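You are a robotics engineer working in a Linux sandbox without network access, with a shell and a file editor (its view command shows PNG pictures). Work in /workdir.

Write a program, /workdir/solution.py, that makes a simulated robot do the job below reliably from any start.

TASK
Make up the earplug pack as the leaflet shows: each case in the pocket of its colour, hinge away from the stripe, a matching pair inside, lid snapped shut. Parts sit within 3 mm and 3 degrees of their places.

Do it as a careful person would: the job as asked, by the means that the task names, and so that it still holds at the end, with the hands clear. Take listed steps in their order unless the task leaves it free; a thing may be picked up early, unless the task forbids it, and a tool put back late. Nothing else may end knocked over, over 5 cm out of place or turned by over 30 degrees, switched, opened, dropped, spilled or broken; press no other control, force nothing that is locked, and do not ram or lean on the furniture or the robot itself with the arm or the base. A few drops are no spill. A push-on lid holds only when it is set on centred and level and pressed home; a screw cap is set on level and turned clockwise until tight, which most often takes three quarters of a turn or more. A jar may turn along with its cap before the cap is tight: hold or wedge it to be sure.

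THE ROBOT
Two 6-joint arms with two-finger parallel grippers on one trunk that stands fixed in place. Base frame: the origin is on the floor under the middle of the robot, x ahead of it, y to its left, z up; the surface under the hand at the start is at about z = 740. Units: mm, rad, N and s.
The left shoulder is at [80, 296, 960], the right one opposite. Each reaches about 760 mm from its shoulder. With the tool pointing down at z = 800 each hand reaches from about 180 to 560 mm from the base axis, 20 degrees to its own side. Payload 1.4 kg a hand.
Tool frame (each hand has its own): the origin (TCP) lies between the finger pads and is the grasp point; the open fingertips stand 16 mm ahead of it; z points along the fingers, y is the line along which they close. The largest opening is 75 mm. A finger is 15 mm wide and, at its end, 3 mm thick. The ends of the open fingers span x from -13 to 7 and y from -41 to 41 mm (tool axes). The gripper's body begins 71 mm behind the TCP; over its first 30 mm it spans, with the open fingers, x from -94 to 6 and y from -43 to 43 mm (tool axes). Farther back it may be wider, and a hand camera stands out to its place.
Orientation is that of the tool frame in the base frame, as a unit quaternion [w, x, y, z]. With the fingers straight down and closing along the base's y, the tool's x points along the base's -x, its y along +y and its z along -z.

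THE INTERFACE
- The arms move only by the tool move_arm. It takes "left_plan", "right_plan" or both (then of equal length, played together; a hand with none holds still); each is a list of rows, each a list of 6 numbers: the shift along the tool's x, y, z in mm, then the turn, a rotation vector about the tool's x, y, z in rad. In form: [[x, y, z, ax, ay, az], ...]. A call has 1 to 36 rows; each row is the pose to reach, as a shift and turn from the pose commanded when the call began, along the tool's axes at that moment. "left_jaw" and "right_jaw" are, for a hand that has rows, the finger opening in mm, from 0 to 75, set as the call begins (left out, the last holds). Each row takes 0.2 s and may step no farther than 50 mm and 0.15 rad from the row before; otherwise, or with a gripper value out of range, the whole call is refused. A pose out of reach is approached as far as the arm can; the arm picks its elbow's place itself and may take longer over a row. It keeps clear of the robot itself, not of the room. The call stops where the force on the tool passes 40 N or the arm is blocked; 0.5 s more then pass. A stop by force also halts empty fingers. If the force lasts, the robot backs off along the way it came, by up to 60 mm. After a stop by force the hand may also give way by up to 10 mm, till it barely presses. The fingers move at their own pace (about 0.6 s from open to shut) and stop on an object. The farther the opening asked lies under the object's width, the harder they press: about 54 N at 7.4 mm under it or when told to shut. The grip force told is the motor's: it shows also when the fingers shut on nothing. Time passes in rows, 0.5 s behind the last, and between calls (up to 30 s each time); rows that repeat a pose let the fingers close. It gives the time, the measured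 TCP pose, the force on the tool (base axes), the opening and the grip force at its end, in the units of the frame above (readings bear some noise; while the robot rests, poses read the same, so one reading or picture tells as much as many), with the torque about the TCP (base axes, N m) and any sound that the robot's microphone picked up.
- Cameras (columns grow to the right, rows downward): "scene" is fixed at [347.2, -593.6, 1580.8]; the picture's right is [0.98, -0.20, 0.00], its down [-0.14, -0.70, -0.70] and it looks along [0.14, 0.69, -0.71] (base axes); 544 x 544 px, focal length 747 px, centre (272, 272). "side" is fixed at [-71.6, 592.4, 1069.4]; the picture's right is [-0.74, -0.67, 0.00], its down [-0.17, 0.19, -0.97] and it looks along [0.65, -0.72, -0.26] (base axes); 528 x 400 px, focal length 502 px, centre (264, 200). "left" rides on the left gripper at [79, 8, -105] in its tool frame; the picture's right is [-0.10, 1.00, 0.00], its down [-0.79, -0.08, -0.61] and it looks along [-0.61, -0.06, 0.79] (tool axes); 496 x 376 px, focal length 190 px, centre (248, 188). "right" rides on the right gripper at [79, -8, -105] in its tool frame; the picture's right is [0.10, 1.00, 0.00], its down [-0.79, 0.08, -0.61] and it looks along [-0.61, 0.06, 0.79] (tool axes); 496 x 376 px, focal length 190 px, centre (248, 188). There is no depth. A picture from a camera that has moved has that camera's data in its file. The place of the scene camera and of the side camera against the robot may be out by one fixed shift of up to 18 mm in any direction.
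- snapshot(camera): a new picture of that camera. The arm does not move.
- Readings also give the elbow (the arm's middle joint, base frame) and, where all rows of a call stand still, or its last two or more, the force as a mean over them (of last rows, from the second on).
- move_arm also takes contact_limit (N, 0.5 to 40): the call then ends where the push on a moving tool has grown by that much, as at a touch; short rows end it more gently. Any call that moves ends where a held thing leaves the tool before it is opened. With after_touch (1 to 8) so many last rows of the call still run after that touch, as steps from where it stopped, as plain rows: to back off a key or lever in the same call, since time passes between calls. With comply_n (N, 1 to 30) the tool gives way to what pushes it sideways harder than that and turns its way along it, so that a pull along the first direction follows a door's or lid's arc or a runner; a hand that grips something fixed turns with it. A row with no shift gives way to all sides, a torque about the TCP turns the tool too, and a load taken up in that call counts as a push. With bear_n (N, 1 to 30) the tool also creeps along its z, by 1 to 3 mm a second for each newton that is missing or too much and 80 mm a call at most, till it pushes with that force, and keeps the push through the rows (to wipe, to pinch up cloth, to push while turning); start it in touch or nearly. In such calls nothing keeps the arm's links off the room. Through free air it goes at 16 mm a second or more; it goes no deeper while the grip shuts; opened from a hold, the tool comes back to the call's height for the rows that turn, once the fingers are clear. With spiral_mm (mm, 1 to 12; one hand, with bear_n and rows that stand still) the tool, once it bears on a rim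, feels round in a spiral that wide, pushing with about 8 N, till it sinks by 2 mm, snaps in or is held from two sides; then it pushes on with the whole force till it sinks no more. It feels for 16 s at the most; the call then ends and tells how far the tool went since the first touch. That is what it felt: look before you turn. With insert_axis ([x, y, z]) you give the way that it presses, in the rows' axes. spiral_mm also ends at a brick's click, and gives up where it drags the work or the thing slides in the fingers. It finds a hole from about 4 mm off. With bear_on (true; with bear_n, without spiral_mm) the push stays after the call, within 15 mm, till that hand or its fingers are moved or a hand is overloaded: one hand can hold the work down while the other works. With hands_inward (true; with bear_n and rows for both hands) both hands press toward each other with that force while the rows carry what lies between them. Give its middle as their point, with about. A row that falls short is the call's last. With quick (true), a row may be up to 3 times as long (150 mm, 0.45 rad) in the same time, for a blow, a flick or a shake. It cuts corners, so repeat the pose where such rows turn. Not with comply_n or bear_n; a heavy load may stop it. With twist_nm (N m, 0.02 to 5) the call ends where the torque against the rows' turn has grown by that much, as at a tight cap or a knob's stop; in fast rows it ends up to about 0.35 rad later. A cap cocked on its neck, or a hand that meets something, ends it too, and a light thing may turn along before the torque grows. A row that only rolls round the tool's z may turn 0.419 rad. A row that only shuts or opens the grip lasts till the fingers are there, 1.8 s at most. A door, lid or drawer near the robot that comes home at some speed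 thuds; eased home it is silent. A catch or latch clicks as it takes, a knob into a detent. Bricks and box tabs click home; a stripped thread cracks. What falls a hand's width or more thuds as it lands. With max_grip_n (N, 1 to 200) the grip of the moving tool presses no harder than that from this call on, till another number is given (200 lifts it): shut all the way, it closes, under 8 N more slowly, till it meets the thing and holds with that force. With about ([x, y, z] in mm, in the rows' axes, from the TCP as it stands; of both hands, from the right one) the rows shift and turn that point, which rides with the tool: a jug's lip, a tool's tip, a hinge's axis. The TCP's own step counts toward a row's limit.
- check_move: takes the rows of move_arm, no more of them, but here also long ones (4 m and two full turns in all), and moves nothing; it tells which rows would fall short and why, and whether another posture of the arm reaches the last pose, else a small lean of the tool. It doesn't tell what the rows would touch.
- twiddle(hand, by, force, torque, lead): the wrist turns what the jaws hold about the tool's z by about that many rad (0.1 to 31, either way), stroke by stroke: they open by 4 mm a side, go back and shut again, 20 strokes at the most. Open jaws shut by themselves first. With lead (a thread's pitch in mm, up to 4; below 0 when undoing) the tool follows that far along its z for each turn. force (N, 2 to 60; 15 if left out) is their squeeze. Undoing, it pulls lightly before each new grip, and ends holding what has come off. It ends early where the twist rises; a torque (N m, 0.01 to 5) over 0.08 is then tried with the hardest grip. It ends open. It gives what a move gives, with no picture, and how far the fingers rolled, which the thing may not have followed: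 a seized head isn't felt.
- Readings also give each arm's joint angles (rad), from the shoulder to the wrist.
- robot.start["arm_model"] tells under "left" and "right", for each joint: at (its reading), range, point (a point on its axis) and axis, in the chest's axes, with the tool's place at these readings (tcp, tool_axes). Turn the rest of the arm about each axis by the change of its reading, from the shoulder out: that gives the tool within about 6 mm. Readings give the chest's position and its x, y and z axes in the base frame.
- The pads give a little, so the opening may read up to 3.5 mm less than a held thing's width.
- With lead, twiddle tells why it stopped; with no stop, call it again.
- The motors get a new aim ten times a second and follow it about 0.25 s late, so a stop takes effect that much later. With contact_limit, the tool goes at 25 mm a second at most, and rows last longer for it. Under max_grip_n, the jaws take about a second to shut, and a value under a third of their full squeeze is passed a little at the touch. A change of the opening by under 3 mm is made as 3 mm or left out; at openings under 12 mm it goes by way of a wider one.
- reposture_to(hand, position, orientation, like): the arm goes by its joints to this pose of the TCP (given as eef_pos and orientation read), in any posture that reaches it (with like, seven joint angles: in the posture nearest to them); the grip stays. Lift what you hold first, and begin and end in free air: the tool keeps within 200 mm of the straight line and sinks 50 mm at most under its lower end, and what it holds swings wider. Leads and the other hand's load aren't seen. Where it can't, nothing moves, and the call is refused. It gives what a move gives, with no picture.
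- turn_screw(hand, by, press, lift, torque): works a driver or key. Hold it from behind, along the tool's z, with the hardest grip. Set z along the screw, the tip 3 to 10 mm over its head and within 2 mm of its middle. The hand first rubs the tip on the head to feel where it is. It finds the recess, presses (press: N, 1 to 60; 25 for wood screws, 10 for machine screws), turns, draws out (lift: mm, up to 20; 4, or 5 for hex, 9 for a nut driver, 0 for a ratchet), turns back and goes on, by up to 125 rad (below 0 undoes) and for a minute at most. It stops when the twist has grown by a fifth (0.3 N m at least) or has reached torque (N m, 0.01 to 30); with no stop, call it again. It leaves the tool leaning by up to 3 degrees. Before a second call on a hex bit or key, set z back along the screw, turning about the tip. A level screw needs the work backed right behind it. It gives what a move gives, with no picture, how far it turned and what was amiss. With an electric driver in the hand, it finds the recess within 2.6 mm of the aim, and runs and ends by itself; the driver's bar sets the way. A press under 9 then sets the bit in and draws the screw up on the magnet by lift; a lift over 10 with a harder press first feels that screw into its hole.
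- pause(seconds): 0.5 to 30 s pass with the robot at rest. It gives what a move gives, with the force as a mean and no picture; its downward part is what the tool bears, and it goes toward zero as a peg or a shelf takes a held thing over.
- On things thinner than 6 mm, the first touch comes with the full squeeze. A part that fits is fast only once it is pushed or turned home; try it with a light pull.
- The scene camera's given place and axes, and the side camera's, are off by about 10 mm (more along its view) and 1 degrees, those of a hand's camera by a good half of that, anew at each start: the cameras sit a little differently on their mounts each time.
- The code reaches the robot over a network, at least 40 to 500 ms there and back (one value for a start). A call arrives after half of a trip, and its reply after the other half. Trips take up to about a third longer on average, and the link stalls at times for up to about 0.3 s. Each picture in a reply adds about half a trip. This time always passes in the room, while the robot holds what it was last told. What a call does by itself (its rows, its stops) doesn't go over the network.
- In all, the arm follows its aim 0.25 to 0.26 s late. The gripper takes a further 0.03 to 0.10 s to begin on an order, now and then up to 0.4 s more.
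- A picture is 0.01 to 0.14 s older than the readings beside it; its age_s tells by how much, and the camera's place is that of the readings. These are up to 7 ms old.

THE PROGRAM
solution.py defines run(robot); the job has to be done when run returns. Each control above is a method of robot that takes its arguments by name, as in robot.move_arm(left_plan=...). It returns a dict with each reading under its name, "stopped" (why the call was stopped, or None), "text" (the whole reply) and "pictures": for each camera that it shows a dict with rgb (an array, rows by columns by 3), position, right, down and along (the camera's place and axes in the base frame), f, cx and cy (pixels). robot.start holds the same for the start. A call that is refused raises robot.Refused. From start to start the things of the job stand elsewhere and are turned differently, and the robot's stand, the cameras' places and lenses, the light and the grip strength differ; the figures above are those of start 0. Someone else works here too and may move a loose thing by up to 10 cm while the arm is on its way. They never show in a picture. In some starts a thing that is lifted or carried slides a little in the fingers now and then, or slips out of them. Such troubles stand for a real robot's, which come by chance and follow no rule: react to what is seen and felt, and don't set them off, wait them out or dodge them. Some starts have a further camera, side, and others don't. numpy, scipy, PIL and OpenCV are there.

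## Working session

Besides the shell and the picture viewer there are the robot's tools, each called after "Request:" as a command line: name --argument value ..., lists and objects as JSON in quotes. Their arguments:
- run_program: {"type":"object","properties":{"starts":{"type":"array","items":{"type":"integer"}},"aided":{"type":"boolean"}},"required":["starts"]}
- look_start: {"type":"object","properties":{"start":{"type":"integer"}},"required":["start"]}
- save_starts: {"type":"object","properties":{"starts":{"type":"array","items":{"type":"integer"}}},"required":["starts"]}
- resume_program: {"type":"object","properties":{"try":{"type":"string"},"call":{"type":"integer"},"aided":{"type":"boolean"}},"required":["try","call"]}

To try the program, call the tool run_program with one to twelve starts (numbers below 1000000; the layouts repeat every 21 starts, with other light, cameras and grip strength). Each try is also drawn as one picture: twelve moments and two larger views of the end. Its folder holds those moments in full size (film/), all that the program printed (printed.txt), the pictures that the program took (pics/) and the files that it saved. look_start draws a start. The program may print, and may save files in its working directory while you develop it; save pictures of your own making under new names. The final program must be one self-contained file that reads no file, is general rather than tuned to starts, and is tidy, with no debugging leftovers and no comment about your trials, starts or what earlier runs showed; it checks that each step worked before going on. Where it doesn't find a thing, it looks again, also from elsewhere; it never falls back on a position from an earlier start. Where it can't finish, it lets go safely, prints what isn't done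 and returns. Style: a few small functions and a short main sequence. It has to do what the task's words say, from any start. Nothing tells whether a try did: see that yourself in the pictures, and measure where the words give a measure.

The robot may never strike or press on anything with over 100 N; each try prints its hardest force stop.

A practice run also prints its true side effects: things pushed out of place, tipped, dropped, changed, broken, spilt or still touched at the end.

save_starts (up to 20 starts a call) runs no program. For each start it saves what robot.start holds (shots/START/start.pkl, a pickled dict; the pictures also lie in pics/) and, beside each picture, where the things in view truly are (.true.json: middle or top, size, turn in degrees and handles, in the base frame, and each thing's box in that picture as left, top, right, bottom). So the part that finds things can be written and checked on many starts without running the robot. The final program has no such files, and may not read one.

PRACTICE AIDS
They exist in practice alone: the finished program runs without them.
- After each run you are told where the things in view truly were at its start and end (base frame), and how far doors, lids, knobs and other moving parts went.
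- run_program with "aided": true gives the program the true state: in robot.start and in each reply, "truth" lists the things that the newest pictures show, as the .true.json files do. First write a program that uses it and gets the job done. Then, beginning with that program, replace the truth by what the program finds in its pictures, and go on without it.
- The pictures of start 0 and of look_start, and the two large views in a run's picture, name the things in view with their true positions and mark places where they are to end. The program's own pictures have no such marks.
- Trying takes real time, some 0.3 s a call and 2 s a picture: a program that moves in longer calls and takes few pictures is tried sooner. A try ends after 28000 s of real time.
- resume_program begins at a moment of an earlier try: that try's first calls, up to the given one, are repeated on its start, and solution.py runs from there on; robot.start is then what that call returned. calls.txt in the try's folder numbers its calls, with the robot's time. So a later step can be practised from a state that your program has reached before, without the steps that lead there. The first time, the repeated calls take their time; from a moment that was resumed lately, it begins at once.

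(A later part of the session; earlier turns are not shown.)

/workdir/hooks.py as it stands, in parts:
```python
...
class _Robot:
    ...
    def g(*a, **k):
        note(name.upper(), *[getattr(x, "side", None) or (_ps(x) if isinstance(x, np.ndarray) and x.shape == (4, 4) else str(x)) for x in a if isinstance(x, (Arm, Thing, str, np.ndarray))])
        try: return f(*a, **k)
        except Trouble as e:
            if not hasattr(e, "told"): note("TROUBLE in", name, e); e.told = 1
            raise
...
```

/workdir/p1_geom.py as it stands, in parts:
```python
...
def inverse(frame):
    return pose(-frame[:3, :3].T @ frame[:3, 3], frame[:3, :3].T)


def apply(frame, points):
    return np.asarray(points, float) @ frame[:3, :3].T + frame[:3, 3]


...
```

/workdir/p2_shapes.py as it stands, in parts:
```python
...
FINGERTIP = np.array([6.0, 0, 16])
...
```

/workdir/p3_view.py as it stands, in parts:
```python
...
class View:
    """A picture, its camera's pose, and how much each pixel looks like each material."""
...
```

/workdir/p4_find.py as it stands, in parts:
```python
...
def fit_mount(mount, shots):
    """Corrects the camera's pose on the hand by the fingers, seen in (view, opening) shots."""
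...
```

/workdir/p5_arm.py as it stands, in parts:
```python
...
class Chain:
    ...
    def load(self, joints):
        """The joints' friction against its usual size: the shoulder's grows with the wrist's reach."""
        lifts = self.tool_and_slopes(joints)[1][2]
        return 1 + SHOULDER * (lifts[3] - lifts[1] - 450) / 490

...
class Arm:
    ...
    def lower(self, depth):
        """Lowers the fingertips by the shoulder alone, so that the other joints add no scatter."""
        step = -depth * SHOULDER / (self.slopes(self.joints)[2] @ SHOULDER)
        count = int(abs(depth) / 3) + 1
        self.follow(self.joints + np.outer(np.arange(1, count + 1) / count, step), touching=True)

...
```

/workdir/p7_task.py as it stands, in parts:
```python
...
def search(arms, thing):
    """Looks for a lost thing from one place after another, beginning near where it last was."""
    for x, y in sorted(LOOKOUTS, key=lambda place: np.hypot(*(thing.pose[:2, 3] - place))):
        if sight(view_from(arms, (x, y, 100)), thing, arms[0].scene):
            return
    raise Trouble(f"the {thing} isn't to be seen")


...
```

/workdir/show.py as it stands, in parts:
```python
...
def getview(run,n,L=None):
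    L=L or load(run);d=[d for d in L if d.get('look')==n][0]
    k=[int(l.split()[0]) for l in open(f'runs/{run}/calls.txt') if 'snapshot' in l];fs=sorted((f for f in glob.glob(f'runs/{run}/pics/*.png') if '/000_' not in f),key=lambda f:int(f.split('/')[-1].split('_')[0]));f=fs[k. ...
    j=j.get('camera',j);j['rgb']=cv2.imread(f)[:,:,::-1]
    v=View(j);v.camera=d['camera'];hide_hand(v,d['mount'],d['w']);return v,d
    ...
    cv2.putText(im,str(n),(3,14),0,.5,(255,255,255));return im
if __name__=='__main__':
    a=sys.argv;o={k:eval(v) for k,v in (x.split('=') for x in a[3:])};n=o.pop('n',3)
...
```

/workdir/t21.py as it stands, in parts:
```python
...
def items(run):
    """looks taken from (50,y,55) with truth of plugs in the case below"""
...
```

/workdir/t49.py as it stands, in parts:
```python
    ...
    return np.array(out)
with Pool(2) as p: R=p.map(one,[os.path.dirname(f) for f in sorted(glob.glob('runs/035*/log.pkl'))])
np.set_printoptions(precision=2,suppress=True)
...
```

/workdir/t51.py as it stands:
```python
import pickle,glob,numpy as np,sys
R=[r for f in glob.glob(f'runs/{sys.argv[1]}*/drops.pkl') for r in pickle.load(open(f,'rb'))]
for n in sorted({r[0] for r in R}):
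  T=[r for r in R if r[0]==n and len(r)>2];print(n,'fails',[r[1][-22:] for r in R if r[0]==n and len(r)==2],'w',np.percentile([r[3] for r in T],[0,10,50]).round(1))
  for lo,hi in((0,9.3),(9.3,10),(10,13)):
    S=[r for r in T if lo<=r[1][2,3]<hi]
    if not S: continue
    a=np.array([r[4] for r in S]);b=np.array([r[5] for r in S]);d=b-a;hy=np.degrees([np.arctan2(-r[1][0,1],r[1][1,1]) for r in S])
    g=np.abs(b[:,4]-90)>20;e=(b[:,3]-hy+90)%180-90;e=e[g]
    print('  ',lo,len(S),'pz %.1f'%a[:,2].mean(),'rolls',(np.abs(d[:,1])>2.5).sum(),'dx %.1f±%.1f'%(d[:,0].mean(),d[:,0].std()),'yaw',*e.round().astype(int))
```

```bash
cd /workdir; python t51.py 037
```

```text
G fails ['s now the measured one', 's now the measured one', 'missed the yellow plug', 'missed the yellow plug', 'missed the yellow plug', 's now the measured one', 's now the measured one'] w [10.1 10.1 10.2]
   0 11 pz 6.1 rolls 0 dx -1.7±1.1 yaw 3 0 0 -1 0 -1 0
   9.3 11 pz 6.3 rolls 0 dx -3.1±1.6 yaw 3 8 -1 2 1 0 0 1 0
   10 11 pz 7.3 rolls 8 dx -4.1±2.2 yaw 1 -1 1 -1 3 0 1
H fails ['missed the yellow plug', 'missed the yellow plug', 'missed the yellow plug', 'missed the yellow plug', 'missed the yellow plug', 'missed the yellow plug', 'missed the yellow plug'] w [ 9.9 10.1 10.2]
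   0 10 pz 6.2 rolls 0 dx -0.7±0.6 yaw -1 -1 -1 0 1
   9.3 9 pz 7.4 rolls 1 dx -3.2±2.5 yaw -11 -1 -1 1 2 0
   10 14 pz 7.9 rolls 7 dx -3.2±2.3 yaw -1 1 -2 3 -2 -2 1 0 -1 8 0 1 0 -2
I fails ['missed the yellow plug', 'missed the yellow plug', 's now the measured one', 'missed the yellow plug', 'missed the yellow plug', 'missed the yellow plug', 'missed the yellow plug', 'missed the yellow plug'] w [10.  10.1 10.2]
   0 8 pz 6.9 rolls 0 dx -0.5±0.5 yaw 0 -1 0 -1
   9.3 5 pz 8.2 rolls 0 dx -1.0±0.9 yaw -3 0 -1
   10 19 pz 8.7 rolls 10 dx -1.7±1.4 yaw 2 0 -5 -5 -2 4 2 4 -1 -1 2 3 1 4 0
J fails [' missed the green plug', ' missed the green plug', ' missed the green plug', ' missed the green plug', ' missed the green plug', 's now the measured one', ' missed the green plug', ' missed the green plug', ' missed the green plug', 'missed the yellow plug', 'missed the yellow plug', 'missed the yellow plug', 'missed the yellow plug', 'missed the yellow plug', 'missed the yellow plug', 'missed the yellow plug', 'missed the yellow plug', 'missed the yellow plug', 'missed the yellow plug', 's now the measured one', 'missed the yellow plug', 'missed the yellow plug', 'missed the yellow plug', 's now the measured one', 'missed the yellow plug', 'missed the yellow plug', 'missed the yellow plug'] w [10.1 10.1 10.2]
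   0 3 pz 6.3 rolls 0 dx -0.7±0.5 yaw -2 -1
   9.3 6 pz 6.8 rolls 0 dx -1.3±1.2 yaw 1 -1 0 0
   10 4 pz 8.0 rolls 1 dx -2.0±0.7 yaw 3 1 -1 0
K fails [' missed the green plug', 's now the measured one', ' missed the green plug', ' missed the green plug', ' missed the green plug', ' missed the green plug', ' missed the green plug', ' missed the green plug', 'missed the yellow plug', 's now the measured one', 'missed the yellow plug', 'missed the yellow plug', 'missed the yellow plug', 'missed the yellow plug', 'missed the yellow plug', 'missed the yellow plug', 'missed the yellow plug', 's now the measured one', 'missed the yellow plug', 's now the measured one', 'missed the yellow plug', 's now the measured one', 's now the measured one'] w [ 9.  10.2 10.4]
   0 6 pz 6.3 rolls 0 dx -0.3±0.5 yaw 0 0 0 0 0
   9.3 5 pz 7.0 rolls 1 dx -0.8±0.4 yaw 0 3 1
   10 6 pz 8.2 rolls 0 dx -2.0±1.9 yaw 0 1 2 -1
L fails ['missed the yellow plug', 's now the measured one', 'missed the yellow plug', 'missed the yellow plug', 'missed the yellow plug'] w [10.1 10.2 10.3]
   0 11 pz 6.2 rolls 0 dx -1.5±0.7 yaw 0 -2 -1 -1 -1 0 1 0 1 -1
   9.3 7 pz 7.4 rolls 0 dx -2.7±1.2 yaw 1 -1 -2
   10 17 pz 8.2 rolls 12 dx -2.7±1.7 yaw 0 1 4 -2 3 -1 -1 3 0 -5 -1 1 -3 16
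```

```bash
cd /workdir; grep -h "^TROUBLE [A-Z] .*measured one" runs/037*/log.txt | cut -c11-260 | sort | uniq -c; for r in runs/037*; do echo $r $(python -c "
import pickle
print(''.join(r[0].lower() if len(r)>2 else r[0]+('!' if 'measured' in r[1] else '') for r in pickle.load(open('$r/drops.pkl','rb'))))"); done; grep -B7 -m1 "^TROUBLE L .*measured one" runs/037*/log.txt | cut -c14-190
```

```text
      1 the left arm stopped: stopped in row 4 (left hand): the held thing left the tool; the commanded pose is now the measured one
      4 the left arm stopped: stopped in row 5 (left hand): the held thing left the tool; the commanded pose is now the measured one
      8 the left arm stopped: stopped in row 6 (left hand): the held thing left the tool; the commanded pose is now the measured one
      1 the right arm stopped: stopped in row 4 (right hand): the held thing left the tool; the commanded pose is now the measured one
      1 the right arm stopped: stopped in row 6 (right hand): the held thing left the tool; the commanded pose is now the measured one
runs/037_start10 ghiJKlghiJK!lghiJKlghiJklghiJKlghiJ!KlghiJklghiJKlghijKlghiJKl
runs/037_start12 ghiJ!klghijklghijklghiJK!lghiJkLghiJKlghiJ!klghiJklghijklghijK!l
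runs/037_start3 ghijklghijklghiJKlghijK!lghijK!lghijklghiJklghijklghijklghijkl
runs/037_start6 gHIJKlG!HIJK!lG!hI!JKlgHIJKLgHIJKlGHiJKL!GhIJKLGHIJKlG!hIJklG!HiJKL
t6/log.txt-       spot yellow plug (-42.1,4.6,5.7|r0.0 p0.0 y2.3) 0.69
t6/log.txt- 522 l 9r (-48.9,4.0,8.0|r-0.0 p28.2 y2.1) dq[   2   71   54 -127   -5  -10] miss[ 1 -1  2  4  0  6] w21.0 F[1 0 0] 
t6/log.txt- 523 look (-48.9,4.0,8.1|r-0.0 p28.2 y2.0) jump[-0.  -0.   0.2] sh 0.87 chi 1.0 tray[ 0.4 -0. ] c1.0
t6/log.txt- 524 l 6r (-51.9,4.6,6.9|r-0.8 p26.9 y2.4) dq[ -8   0   0   9 -25   6] miss[-1  0  0 -3 -2 -3] w21.0 F[-1  2  0] 
t6/log.txt- 525 look (-52.3,4.0,6.9|r-0.7 p26.9 y2.3) jump[-0.4 -0.6  0. ] sh 0.85 chi 0.7 tray[ 0.6 -0.1] c0.9
t6/log.txt- 526 l 6r (-52.5,3.7,6.9|r-0.8 p26.8 y2.3) dq[0 0 0 0 0 0] miss[0 0 0 0 2 0] w9.2 F[ 0 -1  0] 
t6/log.txt- 527 l 7r (-50.9,2.9,31.3|r-0.9 p27.0 y2.2) dq[ -1 -47 -23  69   0  -1] miss[ 0 -1  6 -2  0  1] w0.0 F[0 2 0] {'stopped': 'stopped in row 5 (left hand): the held thin
t6/log.txt:TROUBLE L the left arm stopped: stopped in row 5 (left hand): the held thing left the tool; the commanded pose is now the measured one
```

```bash
cd /workdir; cat > t52.py <<'E'
"""mount from the program against mount from many pictures"""
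from show import *
from multiprocessing import Pool
def rawview(run,n):
    k=[int(l.split()[0]) for l in open(f'runs/{run}/calls.txt') if 'snapshot' in l];fs=sorted((f for f in glob.glob(f'runs/{run}/pics/*.png') if '/000_' not in f),key=lambda f:int(f.split('/')[-1].split('_')[0]))
    if n not in k: return None
    f=fs[k.index(n)];j=json.load(open(f[:-4]+'.json'));j=j.get('camera',j);j['rgb']=cv2.imread(f)[:,:,::-1];return View(j)
def one(a):
    run,side=a;L=load(run);K=[d for d in L if 'look' in d and d['side']==side and d['tips'][2,3]>40];m=K[0]['mount'];o=run[4:]+side[0]
    tip=lambda M:apply(inverse(M),FINGERTIP);t0=tip(m);ray=t0/np.linalg.norm(t0)
    groups=[[d for d in K if lo<d['w']<hi] for lo,hi in((70,80),(44,50),(13,22))]
    for k in(0,1):
        S=[(rawview(run,d['look']),d['w']) for g in groups for d in g[k::2][:3] or g[:1]];S=[s for s in S if s[0]]
        M,sh=fit_mount(m,S);e=tip(M)-t0;o+=' | %d sh%.2f along %.1f across %.1f'%(len(S),sh,e@ray,np.linalg.norm(e-e@ray*ray))
    return o+' dist %.1f'%np.linalg.norm(t0)
if __name__=='__main__':
  runs=[(os.path.basename(r),s) for r in sorted(glob.glob('runs/037*')+glob.glob('runs/035*')[:5]) for s in('left','right')]
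  with Pool(2) as p: print(*p.map(one,runs),sep='\n')
E
grep -n "import os" dev.py >/dev/null || sed -i '1a import os' t52.py; python t52.py; grep "mount share" runs/037_start6/log.txt; head -c 600 dev.py
```

```text
start1016l | 5 sh0.92 along -0.2 across 0.1 | 5 sh0.92 along -0.2 across 0.1 dist 137.7
start1016r | 5 sh0.92 along 0.1 across 0.0 | 5 sh0.88 along 0.1 across 0.0 dist 144.6
start1021l | 5 sh0.91 along -0.3 across 0.1 | 5 sh0.91 along -0.3 across 0.1 dist 137.7
start1021r | 5 sh0.95 along -0.2 across 0.1 | 5 sh0.93 along -0.1 across 0.1 dist 148.1
start1023l | 6 sh0.95 along -0.0 across 0.1 | 5 sh0.95 along 0.0 across 0.1 dist 141.9
start1023r | 5 sh0.79 along 0.1 across 0.1 | 5 sh0.92 along -0.0 across 0.1 dist 136.2
start1025l | 5 sh0.92 along 0.0 across 0.1 | 5 sh0.91 along 0.1 across 0.1 dist 139.9
start1025r | 5 sh0.93 along -0.1 across 0.2 | 5 sh0.90 along 0.1 across 0.2 dist 133.8
start1026l | 6 sh0.90 along -0.1 across 0.1 | 5 sh0.92 along -0.1 across 0.1 dist 144.3
start1026r | 5 sh0.94 along -0.2 across 0.1 | 5 sh0.96 along -0.1 across 0.1 dist 144.7
start10l | 1 sh0.99 along 0.1 across 0.2 | 1 sh0.98 along 0.0 across 0.1 dist 139.0
start10r | 4 sh0.95 along -0.0 across 0.2 | 4 sh0.93 along -0.1 across 0.2 dist 148.8
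start12l | 4 sh0.94 along -0.2 across 0.1 | 4 sh0.91 along -0.3 across 0.1 dist 141.7
start12r | 1 sh1.00 along 0.0 across 0.1 | 1 sh1.00 along 0.1 across 0.1 dist 134.2
start3l | 4 sh0.94 along -0.1 across 0.1 | 4 sh0.90 along -0.2 across 0.1 dist 149.1
start3r | 1 sh1.00 along -0.1 across 0.1 | 1 sh1.00 along -0.1 across 0.1 dist 138.1
start6l | 4 sh0.93 along -0.2 across 0.1 | 4 sh0.90 along -0.3 across 0.1 dist 137.0
start6r | 1 sh1.00 along 0.0 across 0.1 | 1 sh0.99 along 0.2 across 0.1 dist 141.8
  mount share 0.98 [-4.5  1.2  3.2][ 0.1 -0.2  0.3]
  mount share 1.0 [-0.5  1.6 -0.9][-0.4  0.   0.4]
import pickle,json,glob,time,os,sys
for _f in ('p1_geom','p2_shapes','p3_view','p4_find'): exec(compile(open(f'/workdir/{_f}.py').read(),_f+'.py','exec'))
from mont import up,gam,grid,scatter
np.set_printoptions(precision=2,suppress=True,linewidth=200)
def qm(q): return Rotation.from_quat([q[1],q[2],q[3],q[0]]).as_matrix()
def handpics(run):
    L=pickle.load(open(f'runs/{run}/log.pkl','rb'))
    return [dict(tag=d['tag'],side=c,pic=p,read=pose(*d['read']),jaw=d['jaw'],q=d['q'],run=run) for d in L[1:] for c,p in d.get('pictures',{}).items() if c in('left','right') and 'read' in d]
def startpic
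```

```bash
cd /workdir; python - <<'E'
import glob,re,numpy as np,pickle
for f in sorted(glob.glob('runs/03[67]*/log.txt')):
    D={};z=0;held=False
    for l in open(f):
        m=re.match(r' *\d+ look \(.*?,.*?,(.*?)\|',l)
        if m: z=float(m.group(1))
        m=re.search(r'^ +\w+ plug \((.*?),(.*?),(.*?)\|.*TRUE \[(.*?)\]',l)
        if m:
            p=np.array(m.groups()[:3],float);t=np.array(m.group(4).split(),float)
            D.setdefault('held' if p[2]>18 else 'low' if z<20 else 'high',[]).append(p-t)
    R=[r for r in pickle.load(open(f.replace('log.txt','drops.pkl'),'rb')) if len(r)>2]
    e=np.array([(r[1]@np.linalg.inv(r[2]))[:3,3]-r[4][:3] for r in R])
    print(f[5:16],{k:(len(v),np.median(v,axis=0).round(1).tolist(),np.mean(v,axis=0).round(1).tolist()[2]) for k,v in D.items()},'at release',e.mean(0).round(1))
E
grep -A14 "^PICK" runs/037_start6/log.txt | sed -n '76,104p' | grep -v "^ *[0-9]* l " | cut -c1-125
```

```text
036_start10 {'high': (120, [0.5, -0.2, -0.3], -0.3), 'low': (179, [0.2, -0.2, -0.3], -0.3), 'held': (60, [0.5, -0.1, 0.0], -0.0)} at release [ 0.5 -0.3 -0.2]
036_start3/ {'high': (120, [0.3, 0.2, -0.3], -0.3), 'low': (119, [1.1, 0.2, -0.3], -0.3), 'held': (60, [0.1, 0.2, 0.1], 0.1)} at release [-0.1  0.1  0.1]
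036_start5/ {'high': (120, [0.4, -0.1, -0.3], -0.3), 'low': (134, [1.3, -0.1, -0.3], -0.3), 'held': (60, [0.2, -0.3, 0.2], 0.2)} at release [ 0.1 -0.2  0.2]
036_start6/ {'high': (66, [-0.1, 0.0, -0.3], -0.3), 'low': (85, [0.9, -0.1, -0.3], -0.3), 'held': (6, [0.1, -0.2, 0.2], 0.1)} at release [0.2 0.1 0.3]
037_start10 {'high': (103, [0.5, -0.3, -0.3], -0.3), 'held': (43, [0.4, -0.4, 0.2], 0.1)} at release [ 0.4 -0.5 -0.1]
037_start12 {'high': (110, [0.2, 0.1, -0.3], -0.3), 'held': (50, [0.0, 0.0, 0.2], 0.2)} at release [0.1 0.1 0.2]
037_start3/ {'high': (115, [0.3, 0.1, -0.3], -0.3), 'held': (55, [0.0, 0.0, -0.1], -0.0)} at release [0.1 0.1 0.1]
037_start6/ {'high': (75, [0.2, 0.1, -0.3], -0.3), 'held': (14, [-0.2, 0.0, 0.3], 0.3)} at release [-0.   0.1  0.4]
TROUBLE in pick the fingers missed the yellow plug
TROUBLE K the fingers missed the yellow plug
--
PICK left yellow plug
  96 look (-52.6,-4.6,44.9|r-0.2 p28.0 y3.1) jump[ 0.6 -1.4  1.2] sh 0.94 chi 0.7 tray[0.3 0. ] c1.0
       yellow plug (-44.9,-2.3,5.7|r0.0 p0.0 y3.5) d[-0.1  0.4 -0. ] lid 147 sh 0.85 ov 0.49 TRUE [-45.  -3.   6.] t45 y3
  98 look (-53.3,-2.5,7.8|r0.2 p28.0 y3.4) jump[-0.4  0.1 -0.4] sh 0.86 chi 0.8 tray[ 0.5 -0. ] c1.2
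 100 look (-53.3,-2.4,7.1|r-1.1 p26.9 y3.4) jump[ 0.9 -0.1  0.6] sh 0.87 chi 0.9 tray[ 0.6 -0. ] c1.1
 103 look (-53.1,-2.8,31.4|r-1.2 p27.0 y3.4) jump[-0.4  0.3  0.1] sh 0.93 chi 0.5 tray[ 0.7 -0. ] c1.0
       yellow plug (-44.8,-2.3,30.2|r-1.2 p0.0 y3.4) d[ 0.  -0.   0.2] lid 147 sh 0.91 ov 0.49 TRUE [-45.  -2.  30.] t44 y3
 105 look (-47.8,0.0,19.9|r0.1 p20.1 y0.2) jump[ 0.3 -0.6  0.3] sh 0.93 chi 0.9 tray[ 0.7 -0. ] c0.9
--
PICK left yellow plug
 113 look (-54.0,4.3,43.9|r0.3 p27.6 y-0.7) jump[-0.5  1.  -0.6] sh 0.94 chi 1.3 tray[ 0.5 -0. ] c1.2
       yellow plug (-44.5,2.9,5.7|r0.0 p0.0 y-0.4) d[-0.  -0.1 -0. ] lid 147 sh 0.79 ov 0.52 TRUE [-45.   3.   6.] t45 y-1
 115 look (-53.1,4.8,8.4|r0.1 p28.1 y-0.2) jump[ 1.2 -0.2  1.1] sh 0.87 chi 1.2 tray[ 0.5 -0.1] c1.2
 117 look (-54.2,2.8,7.9|r-1.1 p27.3 y-0.2) jump[-0.7 -0.4 -0.1] sh 0.87 chi 0.6 tray[ 0.6 -0.1] c1.2
```

```bash
cd /workdir; cat > t53.py <<'E'
"""landing strokes of plugs: error of first and later strokes, tries per plug"""
import glob,re,numpy as np,sys
np.set_printoptions(precision=1,suppress=True,linewidth=200)
aim=float(sys.argv[2]);first=[];later=[];tries=[];calls=[]
for f in sorted(glob.glob(f'runs/{sys.argv[1]}*/log.txt')):
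    put=False;z=99;pend=None
    for l in open(f):
        if l[0].isupper():
            if put: tries.append(n);calls.append(c)
            put=l.startswith('PUT') and 'plug' in l;n=c=0
        m=re.match(r' *\d+ [lr] \d+r .* dq\[(.*?)\]',l)
        if m and put:
            q=np.array(m.group(1).split(),int);pend=z if q[1]>0 and not q[[0,2,3,4,5]].any() and z<32 else None;c+=1
        m=re.match(r' *\d+ look \(.*?,.*?,(.*?)\|',l)
        if m:
            z=float(m.group(1));c+=put
            if pend: (first if pend>21.5 else later).append((pend,z));n+=pend>21.5
            pend=None
for A in(np.array(first),np.array(later)):
    print(len(A),'from',np.percentile(A[:,0],[10,50,90]),'to',np.percentile(A[:,1]-aim,[0,2,10,25,50,75,90,98]),'in .8: %.2f'%np.mean(np.abs(A[:,1]-aim)<.8))
print('tries',np.bincount(tries),'calls',np.mean(calls))
E
python t53.py 035 16
```

```text
141 from [24.  25.4 27.6] to [-3.5 -2.9 -1.2 -0.4  0.7  2.3  3.9  4.8] in .8: 0.34
80 from [17.6 18.9 20.6] to [-3.1 -2.2 -1.   0.3  2.1  3.1  4.2  4.6] in .8: 0.15
tries [ 0 66 20  7  1  2] calls 20.104166666666668
```

```bash
cd /workdir; python - <<'E'
import glob,re,numpy as np
n=0
for f in sorted(glob.glob('runs/0[23][1457]*/log.txt')):
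    st=None;o=[]
    if '037' in f or '031' in f or '034' in f: continue
    for l in open(f):
        if l[0].isupper(): st=l.split()[0]
        m=re.search(r'^ +(\w+ \w+) \((.*?),(.*?),(.*?)\|r(.*?) p(.*?) y(.*?)\) d\[(.*?)\].*sh (\S+)',l)
        if m and st in('PUT','SET_DOWN'):
            d=np.array(m.group(8).split(),float);n+=1
            if np.abs(d).max()>1.9 and float(m.group(4))>20: o.append(f"{m.group(1)} z{m.group(4)} p{m.group(6)} d{d} sh{m.group(9)} {l.split('TRUE')[-1].strip() if 'TRUE' in l else ''}")
    if o: print(f[5:-8],o[:3])
print(n)
E
```

```text
971
```

```bash
cd /workdir; cat > t54.py <<'E'
"""margins of inspect and count_plugs"""
import glob,re,numpy as np,sys
np.set_printoptions(precision=2,suppress=True,linewidth=200)
W={0:[],1:[]};C=[]
for f in sorted(sum((glob.glob(f'runs/{r}*/log.txt') for r in sys.argv[1:]),[])):
    T=open(f).read().split('\n')
    P=lambda l:re.search(r'^ +(\w+) case \(.*\|r(.*?) p(.*?) y(.*?)\) d\[(.*?)\] lid (\S+) sh (\S+) ov (\S+)',l)
    for a,b in zip(T,T[1:]):
        m,n=P(a),P(b)
        if m and n and abs(float(m.group(6)))<9 and float(n.group(6))>100:
            k=float(m.group(7))>float(n.group(7));w,l=(m,n) if k else (n,m)
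            W[k*1].append([float(w.group(7)),float(w.group(7))-float(l.group(7)),*np.abs(np.array(w.group(5).split(),float)),*[abs(float(w.group(i))) for i in(2,3,4)]])
        if m and 'PLUGS' in b: C.append((2*float(m.group(7))+float(m.group(8)))/3)
for k in W:
    A=np.array(W[k]);print('shut' if k else 'open',len(A),'share',np.percentile(A[:,0],[0,2,50]),'lead',np.percentile(A[:,1],[0,2,50]),'max xyz rpy',A[:,2:].max(0),np.percentile(A[:,2:],97,axis=0))
print('count',np.percentile(C,[0,2,50]))
E
python t54.py 035
```

```text
open 69 share [0.64 0.65 0.78] lead [0.03 0.07 0.26] max xyz rpy [1.8 1.9 1.9 1.7 2.1 2.2] [1.59 1.7  1.69 1.5  1.7  1.8 ]
shut 92 share [0.64 0.73 0.88] lead [0.37 0.5  0.59] max xyz rpy [1.  0.9 1.4 0.9 4.8 0.7] [0.9  0.83 1.33 0.63 4.15 0.53]
count [0.6  0.63 0.75]
```

```bash
cd /workdir && ls && cat build.sh && wc -l p*.py
```

```text
__pycache__
base0.py
base1.py
build.sh
c2.py
cams.pkl
dev.py
e1.py
e10.py
e11.py
e12.py
e13.py
e14.py
e15.py
e16.py
e17.py
e18.py
e19.py
e2.py
e20.py
e3.py
e4.py
e5.py
e6.py
e7.py
e8.py
e9.py
hooks.py
incase.pkl
kin.py
la.py
lead.py
mont.py
off.py
old
old_p6.py
p1_geom.py
p2_shapes.py
p3_view.py
p4_find.py
p5_arm.py
p6_hand.py
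p7_task.py
pic.py
pics
pl.py
runs
shots
show.py
sm.py
solution.py
start0
t1.py
t10.py
t11.py
t12.py
t13.py
t14.py
t15.py
t2.py
t20.py
t21.py
t22.py
t23.py
t24.py
t25.py
t26.py
t27.py
t28.py
t29.py
t3.py
t30.py
t31.py
t32.py
t33.py
t34.py
t35.py
t36.py
t37.py
t38.py
t39.py
t4.py
t40.py
t41.py
t42.py
t43.py
t44.py
t45.py
t46.py
t47.py
t48.py
t49.py
t5.py
t50.py
t51.py
t52.py
t53.py
t54.py
t6.py
t7.py
t8.py
t9.py
tt.py
v
v1.py
#!/bin/sh
# ./build.sh [final] : concatenates the parts into solution.py
cd /workdir
cat p1_geom.py p2_shapes.py p3_view.py p4_find.py p5_arm.py p6_hand.py p7_task.py > solution.py
[ "$1" = final ] || cat $1 hooks.py >> solution.py
python -m py_compile solution.py
   63 p1_geom.py
  111 p2_shapes.py
  199 p3_view.py
  207 p4_find.py
  255 p5_arm.py
  212 p6_hand.py
  246 p7_task.py
    6 pic.py
   21 pl.py
 1320 total
```

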